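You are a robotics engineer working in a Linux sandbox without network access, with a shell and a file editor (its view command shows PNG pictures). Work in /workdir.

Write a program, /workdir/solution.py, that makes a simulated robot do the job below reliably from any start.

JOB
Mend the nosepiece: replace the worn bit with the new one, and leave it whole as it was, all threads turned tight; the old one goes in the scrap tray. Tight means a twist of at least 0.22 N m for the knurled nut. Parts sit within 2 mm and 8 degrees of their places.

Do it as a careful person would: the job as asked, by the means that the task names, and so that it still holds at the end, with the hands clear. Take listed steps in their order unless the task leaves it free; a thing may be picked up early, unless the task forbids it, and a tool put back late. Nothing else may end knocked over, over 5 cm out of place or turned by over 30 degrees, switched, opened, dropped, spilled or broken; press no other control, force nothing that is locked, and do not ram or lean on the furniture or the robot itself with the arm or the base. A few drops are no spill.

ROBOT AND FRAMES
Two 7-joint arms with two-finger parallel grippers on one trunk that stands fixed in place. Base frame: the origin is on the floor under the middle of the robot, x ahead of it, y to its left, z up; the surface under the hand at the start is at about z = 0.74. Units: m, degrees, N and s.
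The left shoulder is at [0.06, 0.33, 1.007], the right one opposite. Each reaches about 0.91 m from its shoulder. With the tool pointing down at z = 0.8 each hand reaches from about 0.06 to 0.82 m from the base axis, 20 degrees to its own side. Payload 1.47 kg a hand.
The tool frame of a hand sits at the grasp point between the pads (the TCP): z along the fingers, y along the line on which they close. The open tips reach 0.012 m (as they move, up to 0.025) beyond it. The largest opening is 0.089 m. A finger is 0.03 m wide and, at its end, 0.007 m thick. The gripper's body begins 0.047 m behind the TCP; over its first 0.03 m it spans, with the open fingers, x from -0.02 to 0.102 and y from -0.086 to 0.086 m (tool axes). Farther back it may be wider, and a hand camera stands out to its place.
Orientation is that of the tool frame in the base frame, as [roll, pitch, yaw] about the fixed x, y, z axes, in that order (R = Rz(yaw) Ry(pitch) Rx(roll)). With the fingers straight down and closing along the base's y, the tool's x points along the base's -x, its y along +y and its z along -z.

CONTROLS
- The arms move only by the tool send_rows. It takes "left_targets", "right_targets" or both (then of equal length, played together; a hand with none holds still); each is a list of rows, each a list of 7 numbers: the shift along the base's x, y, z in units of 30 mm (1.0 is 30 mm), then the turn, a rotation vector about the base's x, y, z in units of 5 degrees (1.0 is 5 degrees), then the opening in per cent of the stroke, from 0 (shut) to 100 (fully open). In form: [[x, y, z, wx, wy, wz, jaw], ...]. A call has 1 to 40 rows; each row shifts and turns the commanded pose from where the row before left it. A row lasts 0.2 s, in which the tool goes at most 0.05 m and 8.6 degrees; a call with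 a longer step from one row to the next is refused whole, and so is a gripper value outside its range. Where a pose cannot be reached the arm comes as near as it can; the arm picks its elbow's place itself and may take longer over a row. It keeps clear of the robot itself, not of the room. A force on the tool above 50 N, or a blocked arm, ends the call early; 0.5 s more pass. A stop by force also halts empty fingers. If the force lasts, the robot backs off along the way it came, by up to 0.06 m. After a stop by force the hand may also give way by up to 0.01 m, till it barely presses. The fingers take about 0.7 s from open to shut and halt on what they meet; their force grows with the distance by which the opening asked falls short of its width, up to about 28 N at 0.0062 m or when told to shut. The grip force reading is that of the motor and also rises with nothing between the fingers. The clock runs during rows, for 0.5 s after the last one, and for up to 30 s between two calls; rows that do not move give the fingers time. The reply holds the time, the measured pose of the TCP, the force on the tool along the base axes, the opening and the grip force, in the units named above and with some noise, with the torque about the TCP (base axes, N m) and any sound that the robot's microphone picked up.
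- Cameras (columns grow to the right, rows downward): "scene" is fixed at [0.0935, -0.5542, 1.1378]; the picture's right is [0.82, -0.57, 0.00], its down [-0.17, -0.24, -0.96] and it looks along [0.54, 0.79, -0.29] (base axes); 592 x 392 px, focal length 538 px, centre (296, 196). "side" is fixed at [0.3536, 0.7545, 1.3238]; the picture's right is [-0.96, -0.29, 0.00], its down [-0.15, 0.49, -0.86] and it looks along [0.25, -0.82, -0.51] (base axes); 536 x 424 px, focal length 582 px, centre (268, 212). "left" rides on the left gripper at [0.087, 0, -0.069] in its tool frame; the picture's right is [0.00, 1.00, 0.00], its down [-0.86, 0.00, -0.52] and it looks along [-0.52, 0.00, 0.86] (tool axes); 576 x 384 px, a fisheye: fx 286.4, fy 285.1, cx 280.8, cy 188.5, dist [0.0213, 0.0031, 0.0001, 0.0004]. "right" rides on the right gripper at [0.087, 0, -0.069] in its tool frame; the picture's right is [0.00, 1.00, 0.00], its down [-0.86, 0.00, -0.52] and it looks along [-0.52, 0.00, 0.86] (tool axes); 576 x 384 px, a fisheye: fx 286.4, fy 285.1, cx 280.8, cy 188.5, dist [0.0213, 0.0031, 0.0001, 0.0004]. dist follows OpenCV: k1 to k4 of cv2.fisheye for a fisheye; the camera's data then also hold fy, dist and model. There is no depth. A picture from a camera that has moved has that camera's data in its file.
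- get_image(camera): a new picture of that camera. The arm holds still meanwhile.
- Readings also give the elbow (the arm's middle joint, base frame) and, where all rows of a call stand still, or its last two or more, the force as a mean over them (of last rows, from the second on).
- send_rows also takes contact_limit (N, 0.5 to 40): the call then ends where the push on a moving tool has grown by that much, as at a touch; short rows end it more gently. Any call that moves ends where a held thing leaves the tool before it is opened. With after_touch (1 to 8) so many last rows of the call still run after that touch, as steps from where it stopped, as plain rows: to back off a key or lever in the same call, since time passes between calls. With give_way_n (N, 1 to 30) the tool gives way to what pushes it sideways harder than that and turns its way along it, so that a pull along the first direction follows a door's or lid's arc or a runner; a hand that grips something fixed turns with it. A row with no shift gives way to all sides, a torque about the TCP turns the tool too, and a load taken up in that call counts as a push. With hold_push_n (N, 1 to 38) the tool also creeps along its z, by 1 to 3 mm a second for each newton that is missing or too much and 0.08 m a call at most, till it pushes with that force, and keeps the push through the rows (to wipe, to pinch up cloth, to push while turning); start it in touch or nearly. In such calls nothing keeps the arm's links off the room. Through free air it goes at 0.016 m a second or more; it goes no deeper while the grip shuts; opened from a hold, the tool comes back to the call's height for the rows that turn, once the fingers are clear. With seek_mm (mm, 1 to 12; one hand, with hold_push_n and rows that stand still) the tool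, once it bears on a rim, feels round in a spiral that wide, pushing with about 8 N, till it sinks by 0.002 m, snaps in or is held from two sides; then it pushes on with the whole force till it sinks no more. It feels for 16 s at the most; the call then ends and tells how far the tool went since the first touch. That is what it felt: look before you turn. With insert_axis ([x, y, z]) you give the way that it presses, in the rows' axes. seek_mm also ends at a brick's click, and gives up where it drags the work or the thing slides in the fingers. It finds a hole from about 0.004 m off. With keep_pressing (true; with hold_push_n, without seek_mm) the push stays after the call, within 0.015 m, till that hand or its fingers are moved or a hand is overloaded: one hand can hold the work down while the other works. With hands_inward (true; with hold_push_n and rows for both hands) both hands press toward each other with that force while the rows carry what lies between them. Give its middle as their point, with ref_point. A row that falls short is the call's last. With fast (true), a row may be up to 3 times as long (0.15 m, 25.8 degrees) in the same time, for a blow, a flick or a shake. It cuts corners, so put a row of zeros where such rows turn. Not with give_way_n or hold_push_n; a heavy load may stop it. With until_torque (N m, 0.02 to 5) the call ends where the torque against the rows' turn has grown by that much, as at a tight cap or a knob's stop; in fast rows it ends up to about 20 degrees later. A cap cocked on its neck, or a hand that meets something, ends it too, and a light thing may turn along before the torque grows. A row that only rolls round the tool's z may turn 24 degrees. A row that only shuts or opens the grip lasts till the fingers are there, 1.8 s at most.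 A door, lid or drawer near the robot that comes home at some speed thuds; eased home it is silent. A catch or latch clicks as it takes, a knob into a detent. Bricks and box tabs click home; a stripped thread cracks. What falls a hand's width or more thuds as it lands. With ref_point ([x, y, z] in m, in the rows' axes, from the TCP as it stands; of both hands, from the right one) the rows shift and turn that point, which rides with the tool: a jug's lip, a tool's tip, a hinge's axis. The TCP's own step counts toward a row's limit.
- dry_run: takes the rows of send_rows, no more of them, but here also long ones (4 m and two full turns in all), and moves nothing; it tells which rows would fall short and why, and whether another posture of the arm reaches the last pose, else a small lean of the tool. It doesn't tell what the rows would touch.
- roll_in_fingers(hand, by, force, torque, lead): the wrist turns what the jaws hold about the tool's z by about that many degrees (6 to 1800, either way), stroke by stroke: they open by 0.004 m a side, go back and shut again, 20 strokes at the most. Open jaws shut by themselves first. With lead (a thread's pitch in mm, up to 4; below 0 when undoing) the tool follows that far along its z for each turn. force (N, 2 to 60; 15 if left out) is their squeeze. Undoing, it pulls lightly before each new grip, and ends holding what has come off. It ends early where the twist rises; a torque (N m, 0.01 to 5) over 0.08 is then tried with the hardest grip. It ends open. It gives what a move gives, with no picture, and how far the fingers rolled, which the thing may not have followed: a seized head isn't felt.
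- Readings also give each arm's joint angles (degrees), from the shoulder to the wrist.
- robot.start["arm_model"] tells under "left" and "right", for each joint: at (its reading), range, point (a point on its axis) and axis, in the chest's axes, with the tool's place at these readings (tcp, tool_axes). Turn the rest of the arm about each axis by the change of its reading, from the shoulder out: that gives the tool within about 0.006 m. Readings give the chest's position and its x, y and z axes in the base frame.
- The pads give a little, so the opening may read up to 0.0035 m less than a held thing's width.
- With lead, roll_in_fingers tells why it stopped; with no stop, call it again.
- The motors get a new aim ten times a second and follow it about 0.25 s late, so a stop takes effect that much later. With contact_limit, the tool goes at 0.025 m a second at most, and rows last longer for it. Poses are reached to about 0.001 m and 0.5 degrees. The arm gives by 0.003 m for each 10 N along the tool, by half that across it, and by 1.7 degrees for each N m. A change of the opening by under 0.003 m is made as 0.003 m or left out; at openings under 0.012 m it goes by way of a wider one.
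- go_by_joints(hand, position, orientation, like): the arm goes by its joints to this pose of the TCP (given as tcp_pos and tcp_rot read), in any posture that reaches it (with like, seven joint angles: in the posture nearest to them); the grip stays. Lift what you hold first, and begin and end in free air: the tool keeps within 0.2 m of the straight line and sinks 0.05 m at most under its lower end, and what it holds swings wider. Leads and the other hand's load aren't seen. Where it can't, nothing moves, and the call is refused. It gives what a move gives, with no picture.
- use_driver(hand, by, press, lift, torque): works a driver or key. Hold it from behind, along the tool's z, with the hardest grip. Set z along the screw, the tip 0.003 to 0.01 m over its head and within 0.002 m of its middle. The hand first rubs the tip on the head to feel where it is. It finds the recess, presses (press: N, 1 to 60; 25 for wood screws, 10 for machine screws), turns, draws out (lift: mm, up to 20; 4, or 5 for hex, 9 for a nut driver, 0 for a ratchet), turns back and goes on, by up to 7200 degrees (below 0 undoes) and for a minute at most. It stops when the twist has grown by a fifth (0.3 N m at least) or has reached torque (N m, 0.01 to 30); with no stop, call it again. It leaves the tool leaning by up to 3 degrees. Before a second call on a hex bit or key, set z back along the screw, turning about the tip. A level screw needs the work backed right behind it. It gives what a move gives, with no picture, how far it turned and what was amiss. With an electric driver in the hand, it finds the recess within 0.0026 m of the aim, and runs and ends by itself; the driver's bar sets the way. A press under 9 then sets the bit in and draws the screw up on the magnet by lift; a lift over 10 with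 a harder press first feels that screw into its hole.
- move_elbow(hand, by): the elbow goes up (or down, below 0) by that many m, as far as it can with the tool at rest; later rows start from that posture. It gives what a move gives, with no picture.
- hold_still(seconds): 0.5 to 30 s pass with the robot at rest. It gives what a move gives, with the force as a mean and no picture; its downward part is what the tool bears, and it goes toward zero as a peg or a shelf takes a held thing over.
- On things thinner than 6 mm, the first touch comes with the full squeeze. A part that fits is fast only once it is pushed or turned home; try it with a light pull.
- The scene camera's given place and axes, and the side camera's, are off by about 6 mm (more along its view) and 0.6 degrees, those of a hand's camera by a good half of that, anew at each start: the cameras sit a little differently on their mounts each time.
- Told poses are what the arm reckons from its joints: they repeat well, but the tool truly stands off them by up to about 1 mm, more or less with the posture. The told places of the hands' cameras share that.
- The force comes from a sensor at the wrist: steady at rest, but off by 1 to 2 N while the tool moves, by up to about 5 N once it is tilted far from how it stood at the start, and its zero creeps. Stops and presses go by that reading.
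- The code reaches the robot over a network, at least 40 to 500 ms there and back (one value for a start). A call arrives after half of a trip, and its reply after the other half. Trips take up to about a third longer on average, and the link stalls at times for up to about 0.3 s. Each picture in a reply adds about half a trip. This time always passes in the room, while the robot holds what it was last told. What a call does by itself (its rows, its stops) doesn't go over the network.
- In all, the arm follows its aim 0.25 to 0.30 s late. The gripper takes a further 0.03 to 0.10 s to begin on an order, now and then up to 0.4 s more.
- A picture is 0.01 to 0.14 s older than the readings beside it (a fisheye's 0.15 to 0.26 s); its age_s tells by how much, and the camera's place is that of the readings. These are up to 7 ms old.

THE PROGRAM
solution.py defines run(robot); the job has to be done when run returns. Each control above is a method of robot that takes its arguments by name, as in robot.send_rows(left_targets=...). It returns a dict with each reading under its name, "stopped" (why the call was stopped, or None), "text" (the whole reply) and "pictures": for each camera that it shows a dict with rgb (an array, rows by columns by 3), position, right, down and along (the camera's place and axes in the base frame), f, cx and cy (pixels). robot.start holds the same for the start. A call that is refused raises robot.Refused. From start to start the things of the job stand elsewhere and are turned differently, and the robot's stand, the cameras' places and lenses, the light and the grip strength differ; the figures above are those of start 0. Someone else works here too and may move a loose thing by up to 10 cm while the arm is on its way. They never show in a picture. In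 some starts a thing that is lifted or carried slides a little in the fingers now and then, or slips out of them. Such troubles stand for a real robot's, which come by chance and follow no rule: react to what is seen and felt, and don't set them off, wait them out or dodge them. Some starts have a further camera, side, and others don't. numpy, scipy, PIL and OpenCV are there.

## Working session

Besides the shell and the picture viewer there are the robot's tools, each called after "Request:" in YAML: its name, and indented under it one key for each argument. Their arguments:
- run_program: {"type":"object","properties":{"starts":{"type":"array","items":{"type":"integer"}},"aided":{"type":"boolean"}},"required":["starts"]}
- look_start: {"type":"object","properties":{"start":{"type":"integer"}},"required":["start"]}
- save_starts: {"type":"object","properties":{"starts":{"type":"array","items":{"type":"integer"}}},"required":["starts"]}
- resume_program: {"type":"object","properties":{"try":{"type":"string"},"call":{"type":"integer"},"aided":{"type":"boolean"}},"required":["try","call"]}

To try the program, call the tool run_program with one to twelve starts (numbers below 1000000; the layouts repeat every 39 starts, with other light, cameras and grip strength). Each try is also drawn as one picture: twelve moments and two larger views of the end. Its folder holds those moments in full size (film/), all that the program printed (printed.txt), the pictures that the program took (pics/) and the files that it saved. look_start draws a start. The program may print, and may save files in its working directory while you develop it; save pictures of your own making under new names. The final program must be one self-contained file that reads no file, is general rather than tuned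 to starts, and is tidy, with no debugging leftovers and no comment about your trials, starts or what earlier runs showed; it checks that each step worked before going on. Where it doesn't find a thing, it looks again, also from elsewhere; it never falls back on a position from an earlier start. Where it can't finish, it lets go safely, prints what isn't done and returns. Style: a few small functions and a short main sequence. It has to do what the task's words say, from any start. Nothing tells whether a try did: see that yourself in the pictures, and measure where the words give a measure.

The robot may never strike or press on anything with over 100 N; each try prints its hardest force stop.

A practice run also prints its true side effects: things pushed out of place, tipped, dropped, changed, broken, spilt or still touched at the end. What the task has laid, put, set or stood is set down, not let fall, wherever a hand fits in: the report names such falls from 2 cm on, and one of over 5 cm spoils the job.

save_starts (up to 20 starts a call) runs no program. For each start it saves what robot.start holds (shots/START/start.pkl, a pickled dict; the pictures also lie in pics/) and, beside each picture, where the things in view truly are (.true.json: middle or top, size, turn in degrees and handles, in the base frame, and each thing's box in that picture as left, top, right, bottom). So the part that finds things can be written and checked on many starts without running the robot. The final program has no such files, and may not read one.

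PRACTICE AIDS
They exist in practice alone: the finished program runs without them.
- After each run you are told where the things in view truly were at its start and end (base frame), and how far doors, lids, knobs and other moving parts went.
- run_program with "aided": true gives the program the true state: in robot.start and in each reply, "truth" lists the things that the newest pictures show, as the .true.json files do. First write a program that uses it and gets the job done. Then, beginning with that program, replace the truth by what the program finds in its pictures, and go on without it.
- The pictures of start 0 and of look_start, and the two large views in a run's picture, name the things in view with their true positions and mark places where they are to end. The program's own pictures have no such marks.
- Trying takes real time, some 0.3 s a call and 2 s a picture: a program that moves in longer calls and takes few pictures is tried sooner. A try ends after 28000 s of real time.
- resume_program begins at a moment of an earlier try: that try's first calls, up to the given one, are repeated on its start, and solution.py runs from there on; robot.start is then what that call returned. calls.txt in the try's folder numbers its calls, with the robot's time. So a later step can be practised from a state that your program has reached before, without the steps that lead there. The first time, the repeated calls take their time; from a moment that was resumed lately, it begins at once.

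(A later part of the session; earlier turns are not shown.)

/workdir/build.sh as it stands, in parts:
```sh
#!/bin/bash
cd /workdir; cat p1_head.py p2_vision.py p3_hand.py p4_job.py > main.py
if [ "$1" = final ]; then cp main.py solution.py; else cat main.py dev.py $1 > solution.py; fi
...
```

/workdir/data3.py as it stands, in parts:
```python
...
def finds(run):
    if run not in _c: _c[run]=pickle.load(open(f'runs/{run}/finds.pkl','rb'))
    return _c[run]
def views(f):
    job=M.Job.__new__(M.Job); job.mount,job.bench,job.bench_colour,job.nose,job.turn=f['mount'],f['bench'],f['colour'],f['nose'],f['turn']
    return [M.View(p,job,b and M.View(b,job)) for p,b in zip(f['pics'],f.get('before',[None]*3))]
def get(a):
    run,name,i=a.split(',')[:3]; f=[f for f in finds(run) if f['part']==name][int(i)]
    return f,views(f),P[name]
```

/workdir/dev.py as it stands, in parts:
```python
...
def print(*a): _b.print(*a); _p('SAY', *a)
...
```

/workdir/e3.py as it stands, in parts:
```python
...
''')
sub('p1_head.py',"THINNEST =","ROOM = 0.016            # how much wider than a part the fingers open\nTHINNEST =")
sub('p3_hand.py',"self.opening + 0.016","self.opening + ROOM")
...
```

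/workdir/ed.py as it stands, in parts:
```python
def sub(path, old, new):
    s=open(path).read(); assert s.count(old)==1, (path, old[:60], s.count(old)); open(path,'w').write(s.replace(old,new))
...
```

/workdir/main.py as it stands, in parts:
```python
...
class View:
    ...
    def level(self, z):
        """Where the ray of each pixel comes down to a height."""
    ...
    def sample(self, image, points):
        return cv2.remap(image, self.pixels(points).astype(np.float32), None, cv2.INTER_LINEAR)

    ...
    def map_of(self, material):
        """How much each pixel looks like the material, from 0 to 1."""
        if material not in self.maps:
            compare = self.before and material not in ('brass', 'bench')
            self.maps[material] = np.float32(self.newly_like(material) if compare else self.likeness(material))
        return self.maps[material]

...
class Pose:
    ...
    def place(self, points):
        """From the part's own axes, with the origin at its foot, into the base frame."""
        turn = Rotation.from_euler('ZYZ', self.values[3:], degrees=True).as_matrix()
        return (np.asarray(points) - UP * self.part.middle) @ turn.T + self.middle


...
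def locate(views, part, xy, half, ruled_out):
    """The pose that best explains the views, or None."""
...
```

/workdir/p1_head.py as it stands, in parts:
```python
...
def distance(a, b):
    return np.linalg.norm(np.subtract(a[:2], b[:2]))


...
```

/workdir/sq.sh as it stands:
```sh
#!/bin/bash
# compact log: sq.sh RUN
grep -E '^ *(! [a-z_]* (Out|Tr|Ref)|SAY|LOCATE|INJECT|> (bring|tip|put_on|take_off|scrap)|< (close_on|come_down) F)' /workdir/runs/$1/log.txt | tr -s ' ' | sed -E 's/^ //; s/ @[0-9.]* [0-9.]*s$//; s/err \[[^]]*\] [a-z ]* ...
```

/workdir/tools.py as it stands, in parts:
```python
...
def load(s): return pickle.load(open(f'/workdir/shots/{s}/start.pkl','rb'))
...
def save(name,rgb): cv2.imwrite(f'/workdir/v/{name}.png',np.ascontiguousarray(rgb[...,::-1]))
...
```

```bash
cd /workdir; ./sq.sh 039_start88 | grep -v " None " | head -70
```

```text
1	> take_off jaw head
2	jaw head slipped.
3	INJECT jaw head 4 7 [-0.13 0.209 0.884]
4	jaw head slipped.
5	> take_off knurled nut
6	> take_off guide tube
7	INJECT guide tube 7 10 [-0.092 0.098 0.96 ]
8	guide tube slipped.
9	> take_off return spring
10	> scrap_worn_bit
11	INJECT worn bit 1 10 [-0.02 -0.017 0.959]
12	worn bit slipped.
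14	L worn bit 0.2 S m 0.47 [0.7295 0.1344 0.7505] [336. 101. 0.] T[0.728, 0.133, 0.75] y81.0 t102
15	> bring_into_the_open worn bit 
16	< close_on False 
17	L worn bit 0.04 S m 0.28 [0.7251 0.1254 0.7437] [350. 94. 0.] T[0.724, 0.125, 0.744] y84.0 t93
18	L worn bit 0.2 S m 0.49 [0.5457 0.3544 0.7471] [42. 99. 0.] T[0.724, 0.125, 0.744] y84.0 t93
20	L worn bit 0.2 S m 0.38 [0.7562 0.4061 0.7478] [270. 93. 0.] T[0.724, 0.125, 0.744] y84.0 t93
21	L worn bit 0.2 S m 0.41 [0.5545 0.1941 0.7501] [277. 70. 0.] T[0.724, 0.125, 0.744] y84.0 t93
22	L worn bit 0.04 - m 0.23 [0.5376 0.2281 0.7493] [128. 109. 0.] T[0.724, 0.125, 0.744] y84.0 t93
23	L worn bit 0.2 S m 0.28 [0.5519 0.2181 0.7523] [-75. 105. 0.] T[0.724, 0.125, 0.744] y84.0 t93
24	L worn bit 0.2 - m 0.23 [0.4807 0.3998 0.7463] [ 90. 105. 0.] T[0.724, 0.125, 0.744] y84.0 t93
25	L worn bit 0.2 - m 0.20 [0.559 0.3045 0.749 ] [ 71. 108. 0.] T[0.724, 0.125, 0.744] y84.0 t93
26	L worn bit 0.2 - m 0.36 [0.5661 0.2291 0.7448] [422. 102. 0.] T[0.724, 0.125, 0.744] y84.0 t93
27	L worn bit 0.04 - m 0.21 [0.5305 0.271 0.7553] [-180. 118. 0.] T[0.724, 0.125, 0.744] y84.0 t93
28	L worn bit 0.2 - m 0.26 [0.5409 0.1822 0.7501] [242. 93. 0.] T[0.724, 0.125, 0.744] y84.0 t93
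29	L worn bit 0.2 S m 0.34 [0.5735 0.2662 0.7463] [287. 105. 0.] T[0.724, 0.125, 0.744] y84.0 t93
30	L worn bit 0.2 S m 0.33 [0.4959 0.4181 0.743 ] [111. 98. 0.] T[0.724, 0.125, 0.744] y84.0 t93
31	L worn bit 0.04 - m 0.16 [0.4809 0.3785 0.7527] [272. 114. 0.] T[0.724, 0.125, 0.744] y84.0 t93
32	L worn bit 0.2 - m 0.29 [0.5678 0.247 0.7471] [301. 105. 0.] T[0.724, 0.125, 0.744] y84.0 t93
33	L worn bit 0.2 - m 0.28 [0.5333 0.289 0.7471] [180. 83. 0.] T[0.724, 0.125, 0.744] y84.0 t93
34	L worn bit 0.2 - m 0.29 [ 0.5554 -0.0064 0.7471] [276. 92. 0.] T[0.724, 0.125, 0.744] y84.0 t93
35	L worn bit 0.2 - m 0.26 [0.5552 0.0112 0.7471] [90. 90. 0.] T[0.724, 0.125, 0.744] y84.0 t93
36	L worn bit 0.2 - m 0.25 [0.5426 0.02 0.7471] [95. 84. 0.] T[0.724, 0.125, 0.744] y84.0 t93
37	L worn bit 0.2 - m 0.14 [ 0.5618 -0.0317 0.7467] [315. 105. 0.] T[0.724, 0.125, 0.744] y84.0 t93
38	L worn bit 0.2 - m 0.00 [0.5595 0.0277 0.7486] [58. 87. 0.] T[0.724, 0.125, 0.744] y84.0 t93
39	L worn bit 0.2 - m 0.07 [ 0.5285 -0.022 0.7486] [229. 72. 0.] T[0.724, 0.125, 0.744] y84.0 t93
40	L worn bit 0.2 - m 0.45 [0.5269 0.3719 0.752 ] [389. 113. 0.] T[0.724, 0.125, 0.744] y84.0 t93
42	L worn bit 0.2 - m 0.36 [0.5131 0.3582 0.7456] [220. 88. 0.] T[0.724, 0.125, 0.744] y84.0 t93
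44	L worn bit 0.2 - m 0.12 [0.6451 0.5142 0.752 ] [90. 82. 0.] T[0.724, 0.125, 0.744] y84.0 t93
45	L worn bit 0.2 - m 0.08 [0.6075 0.8112 0.7501] [-90. 78. 0.] T[0.724, 0.125, 0.744] y84.0 t93
46	L worn bit 0.2 - m 0.15 [ 0.5469 -0.021 0.7433] [257. 80. 0.] T[0.724, 0.125, 0.744] y84.0 t93
47	L worn bit 0.2 - m 0.08 [ 0.39 -0.404 0.7456] [451. 76. 0.] T[0.724, 0.125, 0.744] y84.0 t93
48	L worn bit 0.2 - m 0.26 [0.5051 0.382 0.7478] [460. 80. 0.] T[0.724, 0.125, 0.744] y84.0 t93
49	L worn bit 0.2 - m 0.17 [0.4803 0.4185 0.7493] [90. 70. 0.] T[0.724, 0.125, 0.744] y84.0 t93
50	L worn bit 0.2 - m 0.21 [0.4713 0.4331 0.7553] [109. 76. 0.] T[0.724, 0.125, 0.744] y84.0 t93
51	L worn bit 0.2 - m 0.14 [0.4433 0.8148 0.7591] [213. 90. 0.] T[0.724, 0.125, 0.744] y84.0 t93
52	< close_on False 
54	L worn bit 0.2 S m 0.47 [0.5559 0.2129 0.7501] [431. 70. 0.] T[0.724, 0.125, 0.744] y84.0 t93
55	L worn bit 0.04 - m 0.22 [0.5503 0.1786 0.7486] [-97. 108. 0.] T[0.724, 0.125, 0.744] y84.0 t93
56	L worn bit 0.2 S m 0.37 [0.5535 0.3003 0.7482] [473. 74. 0.] T[0.724, 0.125, 0.744] y84.0 t93
57	L worn bit 0.04 - m 0.27 [0.5223 0.341 0.7456] [208. 102. 0.] T[0.724, 0.125, 0.744] y84.0 t93
58	L worn bit 0.2 S m 0.33 [0.7246 0.1253 0.7433] [352. 90. 0.] T[0.724, 0.125, 0.744] y84.0 t93
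59	L worn bit 0.2 S m 0.25 [0.7633 0.119 0.7411] [352. 98. 0.] T[0.724, 0.125, 0.744] y84.0 t93
60	L worn bit 0.2 - m 0.28 [0.5514 0.264 0.7478] [-105. 98. 0.] T[0.724, 0.125, 0.744] y84.0 t93
61	L worn bit 0.2 - m 0.29 [0.5619 0.2443 0.7478] [286. 106. 0.] T[0.724, 0.125, 0.744] y84.0 t93
62	L worn bit 0.2 - m 0.10 [0.6465 0.5165 0.7501] [88. 90. 0.] T[0.724, 0.125, 0.744] y84.0 t93
63	L worn bit 0.2 - m 0.08 [0.6127 0.8058 0.7531] [270. 81. 0.] T[0.724, 0.125, 0.744] y84.0 t93
64	L worn bit 0.2 - m 0.22 [0.4814 0.4062 0.7426] [ 87. 100. 0.] T[0.724, 0.125, 0.744] y84.0 t93
65	L worn bit 0.2 - m 0.20 [0.5089 0.3832 0.7456] [14. 99. 0.] T[0.724, 0.125, 0.744] y84.0 t93
66	L worn bit 0.2 - m 0.21 [0.5075 0.365 0.7501] [280. 84. 0.] T[0.724, 0.125, 0.744] y84.0 t93
67	L worn bit 0.2 - m 0.14 [0.4972 0.4131 0.7456] [100. 76. 0.] T[0.724, 0.125, 0.744] y84.0 t93
70	L worn bit 0.2 - m 0.26 [0.5392 0.2876 0.7561] [148. 72. 0.] T[0.724, 0.125, 0.744] y84.0 t93
71	L worn bit 0.2 - m 0.26 [0.5461 0.2361 0.7501] [105. 99. 0.] T[0.724, 0.125, 0.744] y84.0 t93
72	L worn bit 0.2 - m 0.36 [ 0.5552 -0.007 0.7463] [279. 97. 0.] T[0.724, 0.125, 0.744] y84.0 t93
74	L worn bit 0.2 - m 0.38 [0.5463 0.3556 0.7471] [393. 96. 0.] T[0.724, 0.125, 0.744] y84.0 t93
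76	L worn bit 0.2 - m 0.29 [0.4808 0.3902 0.7501] [276. 110. 0.] T[0.724, 0.125, 0.744] y84.0 t93
77	L worn bit 0.2 - m 0.23 [0.4705 0.4295 0.7583] [112. 69. 0.] T[0.724, 0.125, 0.744] y84.0 t93
80	L worn bit 0.2 - m 0.29 [0.5433 0.0206 0.7456] [450. 96. 0.] T[0.724, 0.125, 0.744] y84.0 t93
82	L worn bit 0.2 - m 0.19 [ 0.5371 -0.0264 0.7602] [250. 56. 0.] T[0.724, 0.125, 0.744] y84.0 t93
```

```bash
cd /workdir; ./sq.sh 039_start96 | grep -v " None " | head -120
```

```text
1	> take_off jaw head
2	> take_off knurled nut
3	> take_off guide tube
4	INJECT guide tube 6 10 [-0.078 0.084 0.96 ]
5	guide tube slipped.
6	> take_off return spring
7	> scrap_worn_bit
8	L worn bit 0.04 S m 0.63 [ 0.5418 -0.1424 0.7488] [119. 92. 0.] T[0.542, -0.142, 0.748] y29.0 t93
9	> put_on new bit
11	L new bit 0.2 - m 0.57 [ 0.746 -0.026 0.7876] [20. 0. 0.] T[0.746, -0.026, 0.789] y-94.0 t0
12	L new bit 0.04 - m 0.65 [ 0.7459 -0.0257 0.7884] [20. 0. 0.] T[0.746, -0.026, 0.789] y-94.0 t0
13	> put_on return spring
14	> put_on new bit
15	L return spring 0.04 - m 0.86 [0.5036 0.0544 0.7501] [20. 0. 0.] T[0.503, 0.054, 0.751] y-82.0 t0
16	INJECT return spring 14 39 [ 0. -0. 0.917]
17	return spring slipped.
18	> put_on guide tube
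19	> put_on return spring
20	L guide tube 0.04 - m 0.18 [0.4992 0.1167 0.7516] [282. 124. 0.] T[0.611, 0.135, 0.751] y107.0 t95
21	L guide tube 0.2 - m 0.18 [0.4966 0.1326 0.7654] [20. 0. 0.] T[0.611, 0.135, 0.751] y107.0 t95
28	L guide tube 0.2 S m 0.82 [0.6111 0.1352 0.7531] [ 5. 95. 0.] T[0.611, 0.135, 0.751] y107.0 t95
29	> bring_into_the_open guide tube 
30	INJECT guide tube 4 5 [-0.115 0.127 0.96 ]
31	guide tube slipped.
32	> put_on return spring
37	L guide tube 0.2 - m 0.22 [0.4961 0.1236 0.7624] [20. 0. 0.] T[0.543, 0.187, 0.767] y-179.0 t180
38	L guide tube 0.2 - m 0.22 [0.5113 0.1156 0.7509] [82. 56. 0.] T[0.543, 0.187, 0.767] y-179.0 t180
41	L guide tube 0.2 S m 0.54 [0.542 0.1874 0.7823] [20. 0. 0.] T[0.543, 0.187, 0.767] y-179.0 t180
42	< close_on False 
44	L guide tube 0.2 - m 0.25 [0.4986 0.1172 0.7516] [272. 124. 0.] T[0.543, 0.187, 0.767] y-179.0 t180
46	L guide tube 0.04 S m 0.54 [0.5421 0.1879 0.783 ] [20. 0. 0.] T[0.543, 0.187, 0.767] y-179.0 t180
47	< close_on False 
49	L guide tube 0.2 - m 0.22 [0.4962 0.1235 0.7624] [20. 0. 0.] T[0.543, 0.187, 0.767] y-179.0 t180
50	L guide tube 0.2 - m 0.22 [0.5123 0.1267 0.7624] [20. 0. 0.] T[0.543, 0.187, 0.767] y-179.0 t180
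51	L guide tube 0.04 S m 0.50 [0.5339 0.1807 0.7786] [210. 124. 0.] T[0.543, 0.187, 0.767] y-179.0 t180
52	L guide tube 0.2 S m 0.52 [0.6543 0.099 0.7621] [-24. 108. 0.] T[0.543, 0.187, 0.767] y-179.0 t180
53	L guide tube 0.2 S m 0.31 [0.6375 0.1 0.7629] [45. 90. 0.] T[0.543, 0.187, 0.767] y-179.0 t180
56	L guide tube 0.2 S m 0.57 [0.5428 0.2092 0.7524] [292. 56. 0.] T[0.543, 0.187, 0.767] y-179.0 t180
57	L guide tube 0.2 S m 0.08 [ 0.7292 -0.097 0.7516] [162. 56. 0.] T[0.543, 0.187, 0.767] y-179.0 t180
58	L guide tube 0.2 - m 0.01 [0.5002 0.2645 0.7639] [20. 0. 0.] T[0.543, 0.187, 0.767] y-179.0 t180
62	L guide tube 0.2 S m 0.22 [0.4979 0.1007 0.7699] [20. 0. 0.] T[0.543, 0.187, 0.767] y-179.0 t180
63	L guide tube 0.2 S m 0.10 [ 0.7692 -0.0185 0.7494] [-87. 60. 0.] T[0.543, 0.187, 0.767] y-179.0 t180
66	L guide tube 0.2 - m 0.52 [0.8571 0.576 0.7576] [ 84. 111. 0.] T[0.543, 0.187, 0.767] y-179.0 t180
67	L guide tube 0.04 - m 0.40 [0.8684 0.5529 0.7726] [ 77. 111. 0.] T[0.543, 0.187, 0.767] y-179.0 t180
68	L guide tube 0.2 - m 0.54 [0.8619 0.5332 0.7584] [420. 102. 0.] T[0.543, 0.187, 0.767] y-179.0 t180
69	L guide tube 0.04 - m 0.38 [0.8466 0.5388 0.8209] [20. 0. 0.] T[0.543, 0.187, 0.767] y-179.0 t180
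78	> bring_into_the_open guide tube 
79	< close_on False 
80	L guide tube 0.04 S m 0.26 [0.6665 0.0938 0.7614] [406. 124. 0.] T[0.543, 0.187, 0.767] y-179.0 t180
81	L guide tube 0.2 S m 0.56 [0.5421 0.2101 0.7516] [291. 56. 0.] T[0.543, 0.187, 0.767] y-179.0 t180
82	L guide tube 0.2 S m 0.28 [0.6546 0.0813 0.7778] [20. 0. 0.] T[0.543, 0.187, 0.767] y-179.0 t180
83	L guide tube 0.2 S m 0.57 [0.6328 0.108 0.7834] [20. 0. 0.] T[0.543, 0.187, 0.767] y-179.0 t180
84	> bring_into_the_open guide tube 
85	< close_on False 
87	L guide tube 0.2 S m 0.57 [0.54 0.2128 0.7591] [106. 124. 0.] T[0.543, 0.187, 0.767] y-179.0 t180
88	L guide tube 0.2 S m 0.12 [ 0.7366 -0.0988 0.7501] [173. 78. 0.] T[0.543, 0.187, 0.767] y-179.0 t180
89	L guide tube 0.2 S m 0.54 [0.6608 0.0991 0.7689] [313. 114. 0.] T[0.543, 0.187, 0.767] y-179.0 t180
90	L guide tube 0.2 S m 0.53 [0.5418 0.1877 0.7804] [20. 0. 0.] T[0.543, 0.187, 0.767] y-179.0 t180
93	L guide tube 0.2 S m 0.22 [0.6033 0.0789 0.7704] [222. 78. 0.] T[0.543, 0.187, 0.767] y-179.0 t180
94	L guide tube 0.2 S m 0.22 [0.5939 0.0402 0.7659] [459. 87. 0.] T[0.543, 0.187, 0.767] y-179.0 t180
95	L guide tube 0.2 - m 0.22 [0.5126 0.1267 0.7632] [20. 0. 0.] T[0.543, 0.187, 0.767] y-179.0 t180
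96	L guide tube 0.2 - m 0.21 [0.4974 0.1255 0.7632] [20. 0. 0.] T[0.543, 0.187, 0.767] y-179.0 t180
99	L guide tube 0.2 - m 0.06 [0.5167 0.2893 0.7501] [243. 57. 0.] T[0.543, 0.187, 0.767] y-179.0 t180
100	L guide tube 0.2 - m 0.03 [0.5028 0.257 0.7654] [20. 0. 0.] T[0.543, 0.187, 0.767] y-179.0 t180
103	L guide tube 0.2 - m 0.51 [0.8671 0.5777 0.7554] [421. 94. 0.] T[0.543, 0.187, 0.767] y-179.0 t180
104	L guide tube 0.04 - m 0.52 [0.8857 0.5273 0.7584] [111. 84. 0.] T[0.543, 0.187, 0.767] y-179.0 t180
105	L guide tube 0.2 - m 0.51 [0.8608 0.5563 0.7614] [420. 100. 0.] T[0.543, 0.187, 0.767] y-179.0 t180
106	L guide tube 0.04 - m 0.36 [0.8696 0.5506 0.7838] [20. 0. 0.] T[0.543, 0.187, 0.767] y-179.0 t180
115	> bring_into_the_open guide tube 
116	< close_on False 
118	L guide tube 0.2 S m 0.55 [0.539 0.2151 0.7554] [111. 124. 0.] T[0.543, 0.187, 0.767] y-179.0 t180
119	L guide tube 0.2 S m 0.25 [0.8128 0.1047 0.7539] [273. 105. 0.] T[0.543, 0.187, 0.767] y-179.0 t180
120	L guide tube 0.2 S m 0.52 [0.5425 0.1875 0.7838] [20. 0. 0.] T[0.543, 0.187, 0.767] y-179.0 t180
121	L guide tube 0.2 S m 0.36 [0.5341 0.1749 0.7614] [85. 56. 0.] T[0.543, 0.187, 0.767] y-179.0 t180
124	L guide tube 0.2 S m 0.22 [0.4978 0.1006 0.7706] [20. 0. 0.] T[0.543, 0.187, 0.767] y-179.0 t180
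125	L guide tube 0.2 S m 0.17 [ 0.6519 -0.0051 0.7659] [195. 75. 0.] T[0.543, 0.187, 0.767] y-179.0 t180
126	L guide tube 0.2 - m 0.24 [0.5127 0.1266 0.7624] [20. 0. 0.] T[0.543, 0.187, 0.767] y-179.0 t180
130	L guide tube 0.2 - m 0.08 [0.5177 0.293 0.7494] [245. 59. 0.] T[0.543, 0.187, 0.767] y-179.0 t180
131	L guide tube 0.2 - m 0.04 [0.4992 0.2481 0.7684] [20. 0. 0.] T[0.543, 0.187, 0.767] y-179.0 t180
132	L guide tube 0.2 - m 0.54 [0.8605 0.5324 0.7599] [ 63. 101. 0.] T[0.543, 0.187, 0.767] y-179.0 t180
133	L guide tube 0.04 - m 0.37 [0.8468 0.5386 0.8209] [20. 0. 0.] T[0.543, 0.187, 0.767] y-179.0 t180
134	L guide tube 0.2 - m 0.03 [0.4511 0.6422 0.7684] [20. 0. 0.] T[0.543, 0.187, 0.767] y-179.0 t180
135	L guide tube 0.2 - m 0.01 [0.4993 0.2659 0.7654] [20. 0. 0.] T[0.543, 0.187, 0.767] y-179.0 t180
145	> bring_into_the_open guide tube 
146	< close_on False 
148	L guide tube 0.2 - m 0.23 [0.4967 0.1243 0.7624] [20. 0. 0.] T[0.543, 0.187, 0.767] y-179.0 t180
149	L guide tube 0.2 - m 0.23 [0.5126 0.1266 0.7624] [20. 0. 0.] T[0.543, 0.187, 0.767] y-179.0 t180
150	L guide tube 0.04 S m 0.46 [0.5449 0.1868 0.7842] [20. 0. 0.] T[0.543, 0.187, 0.767] y-179.0 t180
151	L guide tube 0.2 S m 0.37 [0.5341 0.174 0.7584] [82. 56. 0.] T[0.543, 0.187, 0.767] y-179.0 t180
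152	L guide tube 0.2 S m 0.29 [0.6602 0.0977 0.7599] [196. 56. 0.] T[0.543, 0.187, 0.767] y-179.0 t180
155	L guide tube 0.2 S m 0.54 [0.5389 0.2137 0.7569] [112. 124. 0.] T[0.543, 0.187, 0.767] y-179.0 t180
156	L guide tube 0.2 S m 0.11 [ 0.7311 -0.0983 0.7501] [158. 57. 0.] T[0.543, 0.187, 0.767] y-179.0 t180
157	L guide tube 0.2 - m 0.01 [0.4996 0.2656 0.7654] [20. 0. 0.] T[0.543, 0.187, 0.767] y-179.0 t180
163	L guide tube 0.2 - m 0.53 [0.8599 0.5764 0.7539] [ 81. 118. 0.] T[0.543, 0.187, 0.767] y-179.0 t180
164	L guide tube 0.04 - m 0.44 [0.8585 0.5769 0.8049] [88. 94. 0.] T[0.543, 0.187, 0.767] y-179.0 t180
165	L guide tube 0.2 - m 0.50 [0.8579 0.5476 0.7569] [252. 87. 0.] T[0.543, 0.187, 0.767] y-179.0 t180
166	L guide tube 0.04 - m 0.35 [0.8532 0.5598 0.7509] [ 90. 102. 0.] T[0.543, 0.187, 0.767] y-179.0 t180
167	L guide tube 0.2 S m 0.22 [0.4978 0.1037 0.7669] [20. 0. 0.] T[0.543, 0.187, 0.767] y-179.0 t180
168	L guide tube 0.2 S m 0.11 [ 0.7515 -0.0099 0.7524] [162. 101. 0.] T[0.543, 0.187, 0.767] y-179.0 t180
169	L guide tube 0.2 - m 0.37 [0.4003 0.657 0.8056] [ 21. 124. 0.] T[0.543, 0.187, 0.767] y-179.0 t180
171	L guide tube 0.2 - m 0.03 [0.3734 0.6601 0.7692] [20. 0. 0.] T[0.543, 0.187, 0.767] y-179.0 t180
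178	> bring_into_the_open guide tube 
179	< close_on False 
181	L guide tube 0.2 - m 0.25 [0.5128 0.1271 0.7624] [20. 0. 0.] T[0.543, 0.187, 0.767] y-179.0 t180
182	L guide tube 0.2 - m 0.24 [0.5001 0.1187 0.7554] [270. 124. 0.] T[0.543, 0.187, 0.767] y-179.0 t180
183	L guide tube 0.04 S m 0.52 [0.5422 0.1873 0.783 ] [20. 0. 0.] T[0.543, 0.187, 0.767] y-179.0 t180
184	L guide tube 0.2 S m 0.35 [0.5324 0.1731 0.7584] [90. 56. 0.] T[0.543, 0.187, 0.767] y-179.0 t180
185	L guide tube 0.2 S m 0.29 [0.6582 0.097 0.7599] [211. 102. 0.] T[0.543, 0.187, 0.767] y-179.0 t180
188	L guide tube 0.2 S m 0.55 [0.5425 0.2095 0.7524] [291. 56. 0.] T[0.543, 0.187, 0.767] y-179.0 t180
189	L guide tube 0.2 S m 0.08 [ 0.7295 -0.0983 0.7509] [157. 56. 0.] T[0.543, 0.187, 0.767] y-179.0 t180
190	L guide tube 0.2 - m 0.01 [0.5008 0.2659 0.7654] [20. 0. 0.] T[0.543, 0.187, 0.767] y-179.0 t180
194	L guide tube 0.2 - m 0.00 [0.2882 0.6408 0.7539] [-171. 90. 0.] T[0.543, 0.187, 0.767] y-179.0 t180
195	L guide tube 0.2 - m 0.00 [0.4376 0.6554 0.7539] [ 0. 90. 0.] T[0.543, 0.187, 0.767] y-179.0 t180
196	L guide tube 0.2 - m 0.50 [0.8574 0.5762 0.7569] [101. 93. 0.] T[0.543, 0.187, 0.767] y-179.0 t180
197	L guide tube 0.04 - m 0.41 [0.8676 0.5506 0.7738] [257. 64. 0.] T[0.543, 0.187, 0.767] y-179.0 t180
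198	L guide tube 0.2 - m 0.09 [0.615 0.6607 0.7684] [20. 0. 0.] T[0.543, 0.187, 0.767] y-179.0 t180
199	L guide tube 0.2 S m 0.19 [0.6032 0.0744 0.7625] [223. 56. 0.] T[0.543, 0.187, 0.767] y-179.0 t180
200	L guide tube 0.2 S m 0.16 [0.5932 0.0449 0.7954] [20. 0. 0.] T[0.543, 0.187, 0.767] y-179.0 t180
209	> bring_into_the_open guide tube 
210	< come_down False 
```

```bash
cd /workdir; cat t18.py; cat data3.py; python3 - <<'E'
import pickle
f=pickle.load(open('runs/039_start88/finds.pkl','rb'))
for i,d in enumerate(f[:6]): print(i,d['part'],d['xy'],d['half'],d['t'],bool(d['before'][0]))
E
```

```text
import sys,time; from data3 import *; from tools import save,grid
out=[]
for a in sys.argv[1:]:
    f,vs,part=get(a); t=f['truth'][part.name]; print(a,t['centre'],t['tilt']); row=[[],[]]
    for v in vs:
        c=np.round(v.pixels(np.array(t['centre']))).astype(int); k=2.5; half=48
        T=np.float32([[k,0,(half-c[0])*k],[0,k,(half-c[1])*k]])
        for r,im in zip(row,(v.rgb/v.job.bench_colour*[150,140,120],np.repeat(v.map_of(part.material)[...,None],3,2)*255)):
            r.append(cv2.warpAffine(np.clip(im,0,255).astype(np.uint8),T,(240,240),flags=cv2.INTER_CUBIC))
    out.append(np.hstack(row[0]+row[1]))
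save('ov',grid(out,1))
import pickle, glob, numpy as np, json, cv2, types
import main as M
P={p.name:p for p in (M.JAW_HEAD,M.NUT,M.TUBE,M.SPRING,M.WORN_BIT,M.NEW_BIT)}
_c={}
def finds(run):
    if run not in _c: _c[run]=pickle.load(open(f'runs/{run}/finds.pkl','rb'))
    return _c[run]
def views(f):
    job=M.Job.__new__(M.Job); job.mount,job.bench,job.bench_colour,job.nose,job.turn=f['mount'],f['bench'],f['colour'],f['nose'],f['turn']
    return [M.View(p,job,b and M.View(b,job)) for p,b in zip(f['pics'],f.get('before',[None]*3))]
def get(a):
    run,name,i=a.split(',')[:3]; f=[f for f in finds(run) if f['part']==name][int(i)]
    return f,views(f),P[name]
0 worn bit [0.6369 0.1374] 0.04 380.4 True
1 worn bit [0.68431917 0.20568327] 0.2 380.4 True
2 worn bit [0.72949701 0.13441534] 0.04 434.0 True
3 worn bit [0.68431917 0.20568327] 0.2 434.0 True
4 worn bit [0.54565728 0.35443696 0.7471    ] 0.04 444.0 False
5 worn bit [0.68431917 0.20568327] 0.2 444.0 True
```

```bash
cd /workdir; python3 t18.py "039_start88,worn bit,1" "039_start88,worn bit,2"; python3 - <<'E'
from data3 import *
from tools import save,grid
f,vs,part=get("039_start88,worn bit,3")
save('ov2',np.vstack([np.hstack([v.picture['rgb'][:240] for v in vs]),np.hstack([np.uint8(np.repeat(v.map_of('dark')[:240,:,None],3,2)*255) for v in vs])]))
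E
```

```text
039_start88,worn bit,1 [0.728, 0.133, 0.75] 102
039_start88,worn bit,2 [0.724, 0.125, 0.744] 93
```

View /workdir/v/ov.png

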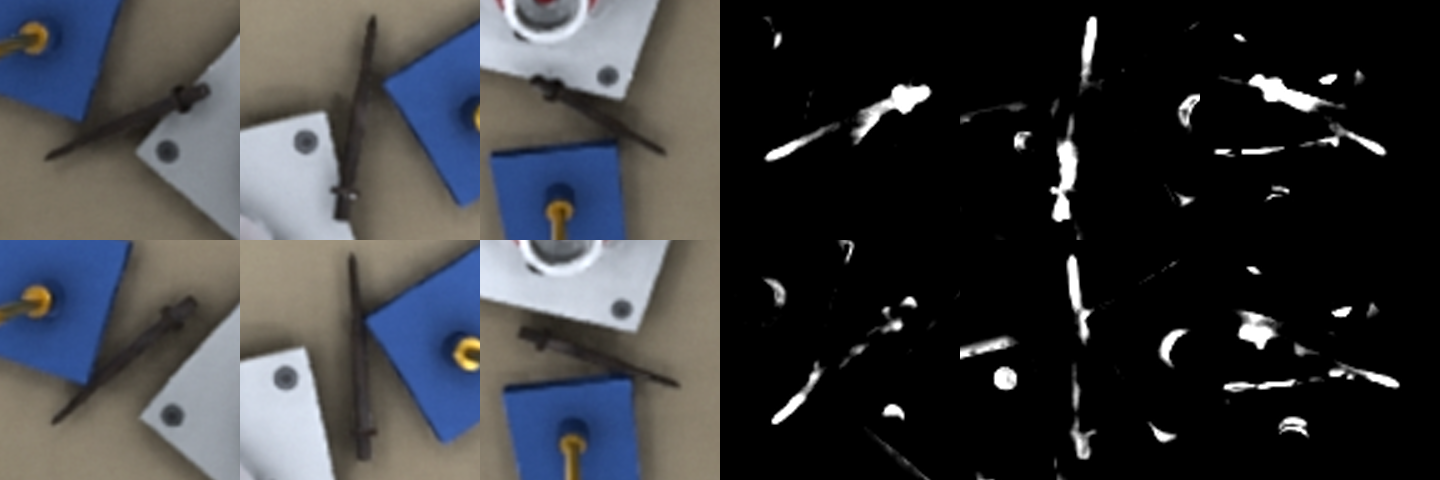

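View /workdir/v/ov2.png

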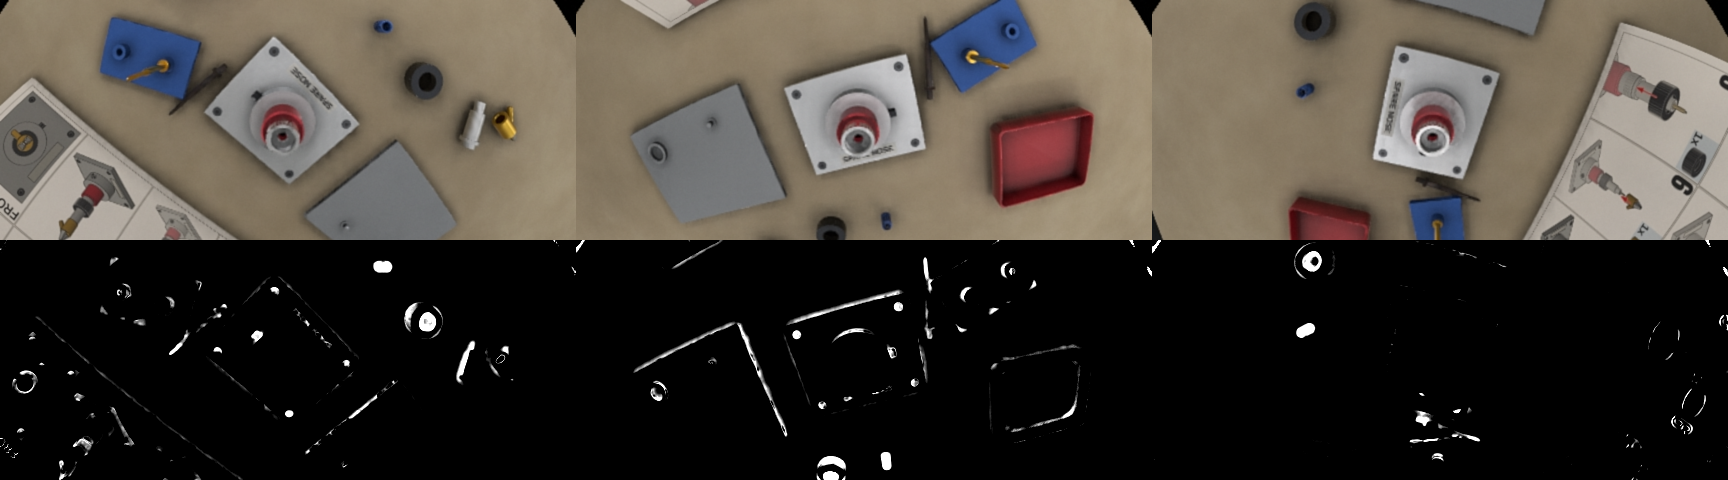

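```bash
cd /workdir; cat t17.py; python3 - <<'E'
from data3 import *
import glob
out=[]
for run in sorted(glob.glob('runs/03[5-9]*')):
    try: fs=finds(run[5:])
    except Exception: continue
    seen=set()
    for f in fs[:12]:
        if not f['before'][0] or f['t'] in seen: continue
        seen.add(f['t'])
        for v in views(f):
            pts=v.level(v.job.bench+0.006)
            b=v.before.sample(v.before.rgb,pts)
            s,_=cv2.phaseCorrelate(np.log(b[:230].mean(2)+8),np.log(v.rgb[:230].mean(2)+8),cv2.createHanningWindow((576,230),cv2.CV_32F))
            out.append(s)
            if '88' in run: print(run,f['t'],np.round(s,2))
out=np.linalg.norm(out,axis=1); print(len(out),np.percentile(out,[50,75,90,95,99,100]))
E
```

```text
import sys,time; from data3 import *
from multiprocessing import Pool
def one(a):
    f,vs,part=get(a); t=f['truth'][part.name]; c=np.array(t['centre']); nose=f['nose']
    t0=time.time()
    ro=lambda p: M.distance(p,nose)<0.025
    p=M.locate(vs,part,f['xy'],0.15,ro)
    d=M.locate(vs,part,f['xy'],0.15,lambda p: ro(p) or M.distance(p,c)<0.012+part.length/2)
    e=p and np.round((p.place([0,0,part.length/2])-c)*1000)
    return f"{a:32s} off {np.round((c-[*f['xy'],f['bench']])*1000)} y{t['yaw']:.0f} t{t['tilt']:.0f} | "+(f"m {p.match:.2f} e {e} {np.round(p.values[3:5])}" if p else 'None')+(f" | decoy {d.match:.2f} {np.round((d.middle-[*nose,f['bench']])*1000)} t{d.values[4]:.0f}" if d else '')
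if __name__=='__main__':
    name=sys.argv[1]; jobs=[]
    for r in sorted(glob.glob('runs/'+(sys.argv[2] if len(sys.argv)>2 else '034')+'*')):
        r=r[5:]
        jobs+=[f'{r},{name},{i}' for i,f in enumerate([f for f in finds(r) if f['part']==name]) if f['before'][0] is not None]
    with Pool(2) as pool:
        for s in pool.imap(one,jobs): print(s.replace(name,'').replace('start','').replace('. ',' ').replace('.]',']'))
runs/039_start88 380.4 [0.04 0.44]
runs/039_start88 380.4 [0.13 0.34]
runs/039_start88 380.4 [-0.21  0.22]
runs/039_start88 434.0 [-0.03  0.48]
runs/039_start88 434.0 [0.08 0.17]
runs/039_start88 434.0 [0.29 0.38]
runs/039_start88 444.0 [-0.03  0.48]
runs/039_start88 444.0 [0.08 0.17]
runs/039_start88 444.0 [0.29 0.38]
runs/039_start88 454.4 [-0.31 -0.18]
runs/039_start88 454.4 [ 0.1  -0.02]
runs/039_start88 454.4 [-0.15 -0.09]
runs/039_start88 463.8 [-0.31 -0.18]
runs/039_start88 463.8 [ 0.1  -0.02]
runs/039_start88 463.8 [-0.15 -0.09]
183 [0.18425439 0.26585942 0.38890678 0.48498259 0.65566123 0.77240628]
```

```bash
cd /workdir; cat > t20.py <<'E'
import sys,time; from data3 import *
from multiprocessing import Pool
def one(a):
    f,vs,part=get(a); t=f['truth'][part.name]; c=np.array(t['centre']); nose=f['nose']
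    if M.distance(c,f['xy'])>0.13 or f['t']-t['at']>5: return None
    ro=lambda p: M.distance(p,nose)<0.025
    p=M.locate(vs,part,c,0.04,ro)
    d=M.locate(vs,part,f['xy'],0.18,lambda p: ro(p) or M.distance(p,c)<0.012+part.length/2)
    e=p and np.round((p.place([0,0,part.length/2])-c)*1000)
    return f"{a:22s} off {np.round((c-[*nose,f['bench']])*1000)} t{t['tilt']:.0f} | "+(f"m {p.match:.2f} e {e}" if p else 'None')+(f" | decoy {d.match:.2f} {np.round((d.middle-[*nose,f['bench']])*1000)}" if d else '')
if __name__=='__main__':
    name=sys.argv[1]; jobs=[]
    for r in sorted(glob.glob('runs/'+(sys.argv[2] if len(sys.argv)>2 else '034')+'*')):
        r=r[5:]; seen=set()
        try: fs=finds(r)
        except Exception: continue
        for i,f in enumerate([f for f in fs if f['part']==name]):
            key=(tuple(np.round(f['truth'][name]['centre'],3)))
            if f['before'][0] is not None and key not in seen and M.distance(f['truth'][name]['centre'],f['xy'])<0.13: seen.add(key); jobs.append(f'{r},{name},{i}')
    with Pool(2) as pool:
        for s in pool.imap(one,jobs):
            if s: print(s.replace(name,'').replace('start','').replace('. ',' ').replace('.]',']').replace('  ',' '))
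E
time python3 t20.py "worn bit" "03[4-9]" > /tmp/a.txt; cat /tmp/a.txt
```

```text
034_1,,0 off [-125 -31  5] t93 | m 0.75 e [1 2 2] | decoy 0.44 [105 23 12]
034_10,,0 off [-13 136 12] t94 | m 0.54 e [ 1 -1 -1] | decoy 0.32 [-104  47  10]
034_13,,0 off [ -83 -173  8] t93 | m 0.66 e [-1 -0 1] | decoy 0.25 [123 33  7]
034_16,,0 off [-44 -78 10] t83 | m 0.60 e [ 0 1 -0] | decoy 0.43 [-66 18 13]
034_17,,0 off [ -56 -167  21] t72 | m 0.48 e [-0 -3 -0] | decoy 0.47 [91 2 7]
034_18,,0 off [-66 43 11] t102 | m 0.44 e [ 1 -2 -2] | decoy 0.29 [-3 94 5]
034_2,,0 off [ 41 -80  5] t93 | m 0.52 e [ 0 -0 -2] | decoy 0.36 [ -63 -116  4]
034_3,,0 off [-16 47 22] t64 | m 0.48 e [-0 0 -1] | decoy 0.29 [ -33 -106  3]
034_5,,0 off [ 82 -11 10] t84 | m 0.50 e [ 0 -1 -1] | decoy 0.34 [ 71 158 13]
035_1,,0 off [ -90 -163  9] t93 | m 0.62 e [-2 1 0] | decoy 0.35 [-133 -24  21]
035_15,,0 off [57 33 13] t97 | m 0.62 e [-1 -0 1] | decoy 0.36 [-160  3  8]
035_15,,2 off [ -87 -205  9] t93 | m 0.58 e [0 0 2] | decoy 0.12 [-132 -278  12]
035_16,,0 off [-28 -98  5] t93 | m 0.66 e [ 0 1 -1] | decoy 0.30 [-118  12  7]
035_16,,4 off [ -89 -205  9] t93 | m 0.62 e [ 1 -0 0] | decoy 0.08 [ 44 -188  15]
035_6,,0 off [ -93 -201  8] t93 | m 0.64 e [ 0 -0 2] | decoy 0.38 [-136  19  19]
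035_7,,0 off [ -90 -198  9] t93 | m 0.66 e [-1 0 0] | decoy 0.36 [-133  19  12]
036_1,,0 off [ -91 -162  9] t93 | m 0.57 e [-9 -1 1] | decoy 0.33 [-134  28  2]
036_1,,7 off [ -91 -159  9] t93 | m 0.57 e [-29 -2  3] | decoy 0.41 [-131 -12  16]
036_39,,0 off [ -93 -199  9] t93 | m 0.61 e [ 1 2 -0] | decoy 0.47 [-128 -11  16]
036_41,,0 off [ -89 -198  9] t93 | m 0.63 e [0 2 0] | decoy 0.50 [-131  10  15]
036_42,,0 off [ -92 -200  10] t93 | m 0.69 e [0 2 0] | decoy 0.42 [-134  21  8]
036_43,,0 off [ -89 -204  9] t93 | m 0.62 e [-1 1 0] | decoy 0.31 [-126  6  7]
036_44,,0 off [ -91 -197  9] t93 | m 0.60 e [1 0 1] | decoy 0.59 [-129 -13  23]
036_49,,3 off [ -92 -196  8] t93 | m 0.60 e [-1 -0 1] | decoy 0.59 [-133  3  19]
036_52,,0 off [ -91 -198  8] t93 | m 0.66 e [-1 1 2] | decoy 0.34 [-131  4  3]
037_40,,4 off [ -87 -209  9] t93 | m 0.60 e [-1 1 0] | decoy 0.25 [ -1 -32 22]
037_40,,6 off [ -84 -205  9] t93 | m 0.59 e [-1 -1 0] | decoy 0.08 [ 50 -236  5]
037_45,,4 off [ -87 -209  9] t93 | m 0.63 e [-1 -1 1] | decoy 0.50 [-128 -14  20]
037_45,,5 off [ -89 -201  9] t93 | m 0.60 e [-1 -1 0] | decoy 0.38 [-137  18  9]
037_47,,0 off [ -47 -217  9] t93 | m 0.47 e [-2 -0 3] | decoy 0.52 [-128 -13  23]
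037_48,,0 off [ -63 -230  16] t73 | m 0.62 e [ 1 -1 4] | decoy 0.47 [-128 -13  17]
037_48,,35 off [ -83 -214  5] t93 | m 0.59 e [ 1 -2 5] | decoy 0.51 [-127 -19  29]
038_17,,0 off [ -90 -199  9] t93 | m 0.61 e [0 0 2] | decoy 0.59 [-130  -3  28]
038_18,,0 off [ -91 -199  9] t93 | m 0.61 e [-1 -1 2] | decoy 0.37 [-131  21  10]
038_19,,4 off [ -93 -198  8] t93 | m 0.58 e [0 1 1] | decoy 0.36 [-127 -14  10]
038_46,,0 off [ -91 -196  9] t93 | m 0.59 e [-0 1 0] | decoy 0.51 [-129 -10  19]
038_50,,0 off [ -91 -199  8] t93 | m 0.60 e [ 1 -2 3] | decoy 0.37 [-135  22  13]
038_51,,0 off [ -90 -199  8] t93 | m 0.64 e [ 1 -1 3] | decoy 0.38 [-127 -13  9]
038_53,,5 off [ -94 -198  9] t93 | m 0.62 e [0 0 1] | decoy 0.37 [-123  28  12]
038_54,,0 off [ -92 -198  9] t93 | m 0.61 e [-0 0 1] | decoy 0.36 [-129 -13  8]
038_55,,0 off [ -90 -197  9] t93 | m 0.56 e [ 0 -0 0] | decoy 0.41 [-129 -11  13]
038_56,,0 off [ -90 -197  10] t93 | m 0.70 e [-1 1 -0] | decoy 0.58 [-132  1  22]
038_57,,4 off [ -93 -197  9] t93 | m 0.64 e [-2 -1 1] | decoy 0.39 [-136  22  20]
038_58,,0 off [ -91 -198  9] t93 | m 0.63 e [-0 -1 2] | decoy 0.49 [-132  9  15]
039_78,,0 off [-11 -82  5] t93 | m 0.76 e [-0 -0 -0] | decoy 0.42 [-132  14  13]
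039_78,,2 off [ -85 -202  9] t93 | m 0.61 e [-0 -1 1] | decoy 0.43 [-127  -0  36]
039_79,,0 off [ -92 -198  9] t93 | m 0.61 e [1 1 2] | decoy 0.34 [-128  31  6]
039_81,,0 off [ -90 -197  9] t93 | m 0.67 e [-1 1 3] | decoy 0.40 [-133  15  11]
039_86,,0 off [ -90 -198  9] t93 | m 0.61 e [-1 1 1] | decoy 0.42 [-126  26  7]
039_88,,0 off [ 44 -73 10] t102 | m 0.47 e [ 1 2 -0] | decoy 0.33 [-155 -18  15]
039_88,,2 off [ 40 -81  4] t93 | m 0.28 e [ 1 -0 -1] | decoy 0.32 [-153 -15  10]
039_90,,0 off [ -81 -207  9] t93 | m 0.60 e [ 1 -1 0] | decoy 0.42 [-197  24  7]
039_92,,0 off [ -89 -203  9] t93 | m 0.61 e [-0 -0 1] | decoy 0.25 [-131  2  9]
039_96,,0 off [ -92 -197  9] t93 | m 0.63 e [ 0 -1 1] | decoy 0.43 [-137  10  15]
039_97,,0 off [ -90 -197  9] t93 | m 0.64 e [-0 0 1] | decoy 0.54 [-134  -2  22]
real	0m36.762s
user	1m5.450s
sys	0m3.739s
```

```bash
cd /workdir; python3 - <<'E'
from ed import *
sub('p2_vision.py' if False else 'p1_head.py','XXXX','XXXX') if False else None
E
cat ed.py; grep -n "if material == 'dark'" -A3 p*.py
```

```text
def sub(path, old, new):
    s=open(path).read(); assert s.count(old)==1, (path, old[:60], s.count(old)); open(path,'w').write(s.replace(old,new))
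def between(path, a, b, new):
    s=open(path).read(); i=s.index(a); j=s.index(b,i) if b else len(s); open(path,'w').write(s[:i]+new+s[j:])
p2_vision.py:90:        if material == 'dark':
p2_vision.py-91-            in_red = ramp(red_round - red, 0.1, 0.35) * ramp(light, -0.3, -0.55) * ramp(red_round, 0.25, 0.4)
p2_vision.py-92-            return np.maximum(ramp(red_contrast, -0.2, -0.45) * ramp(red, 0.5, 0.3), in_red)
p2_vision.py-93-        return {'black': np.maximum(grey * ramp(light, -0.25, -0.5), ramp(light, -1.0, -1.3) * ramp(warm, 0.3, 0.1)),
```

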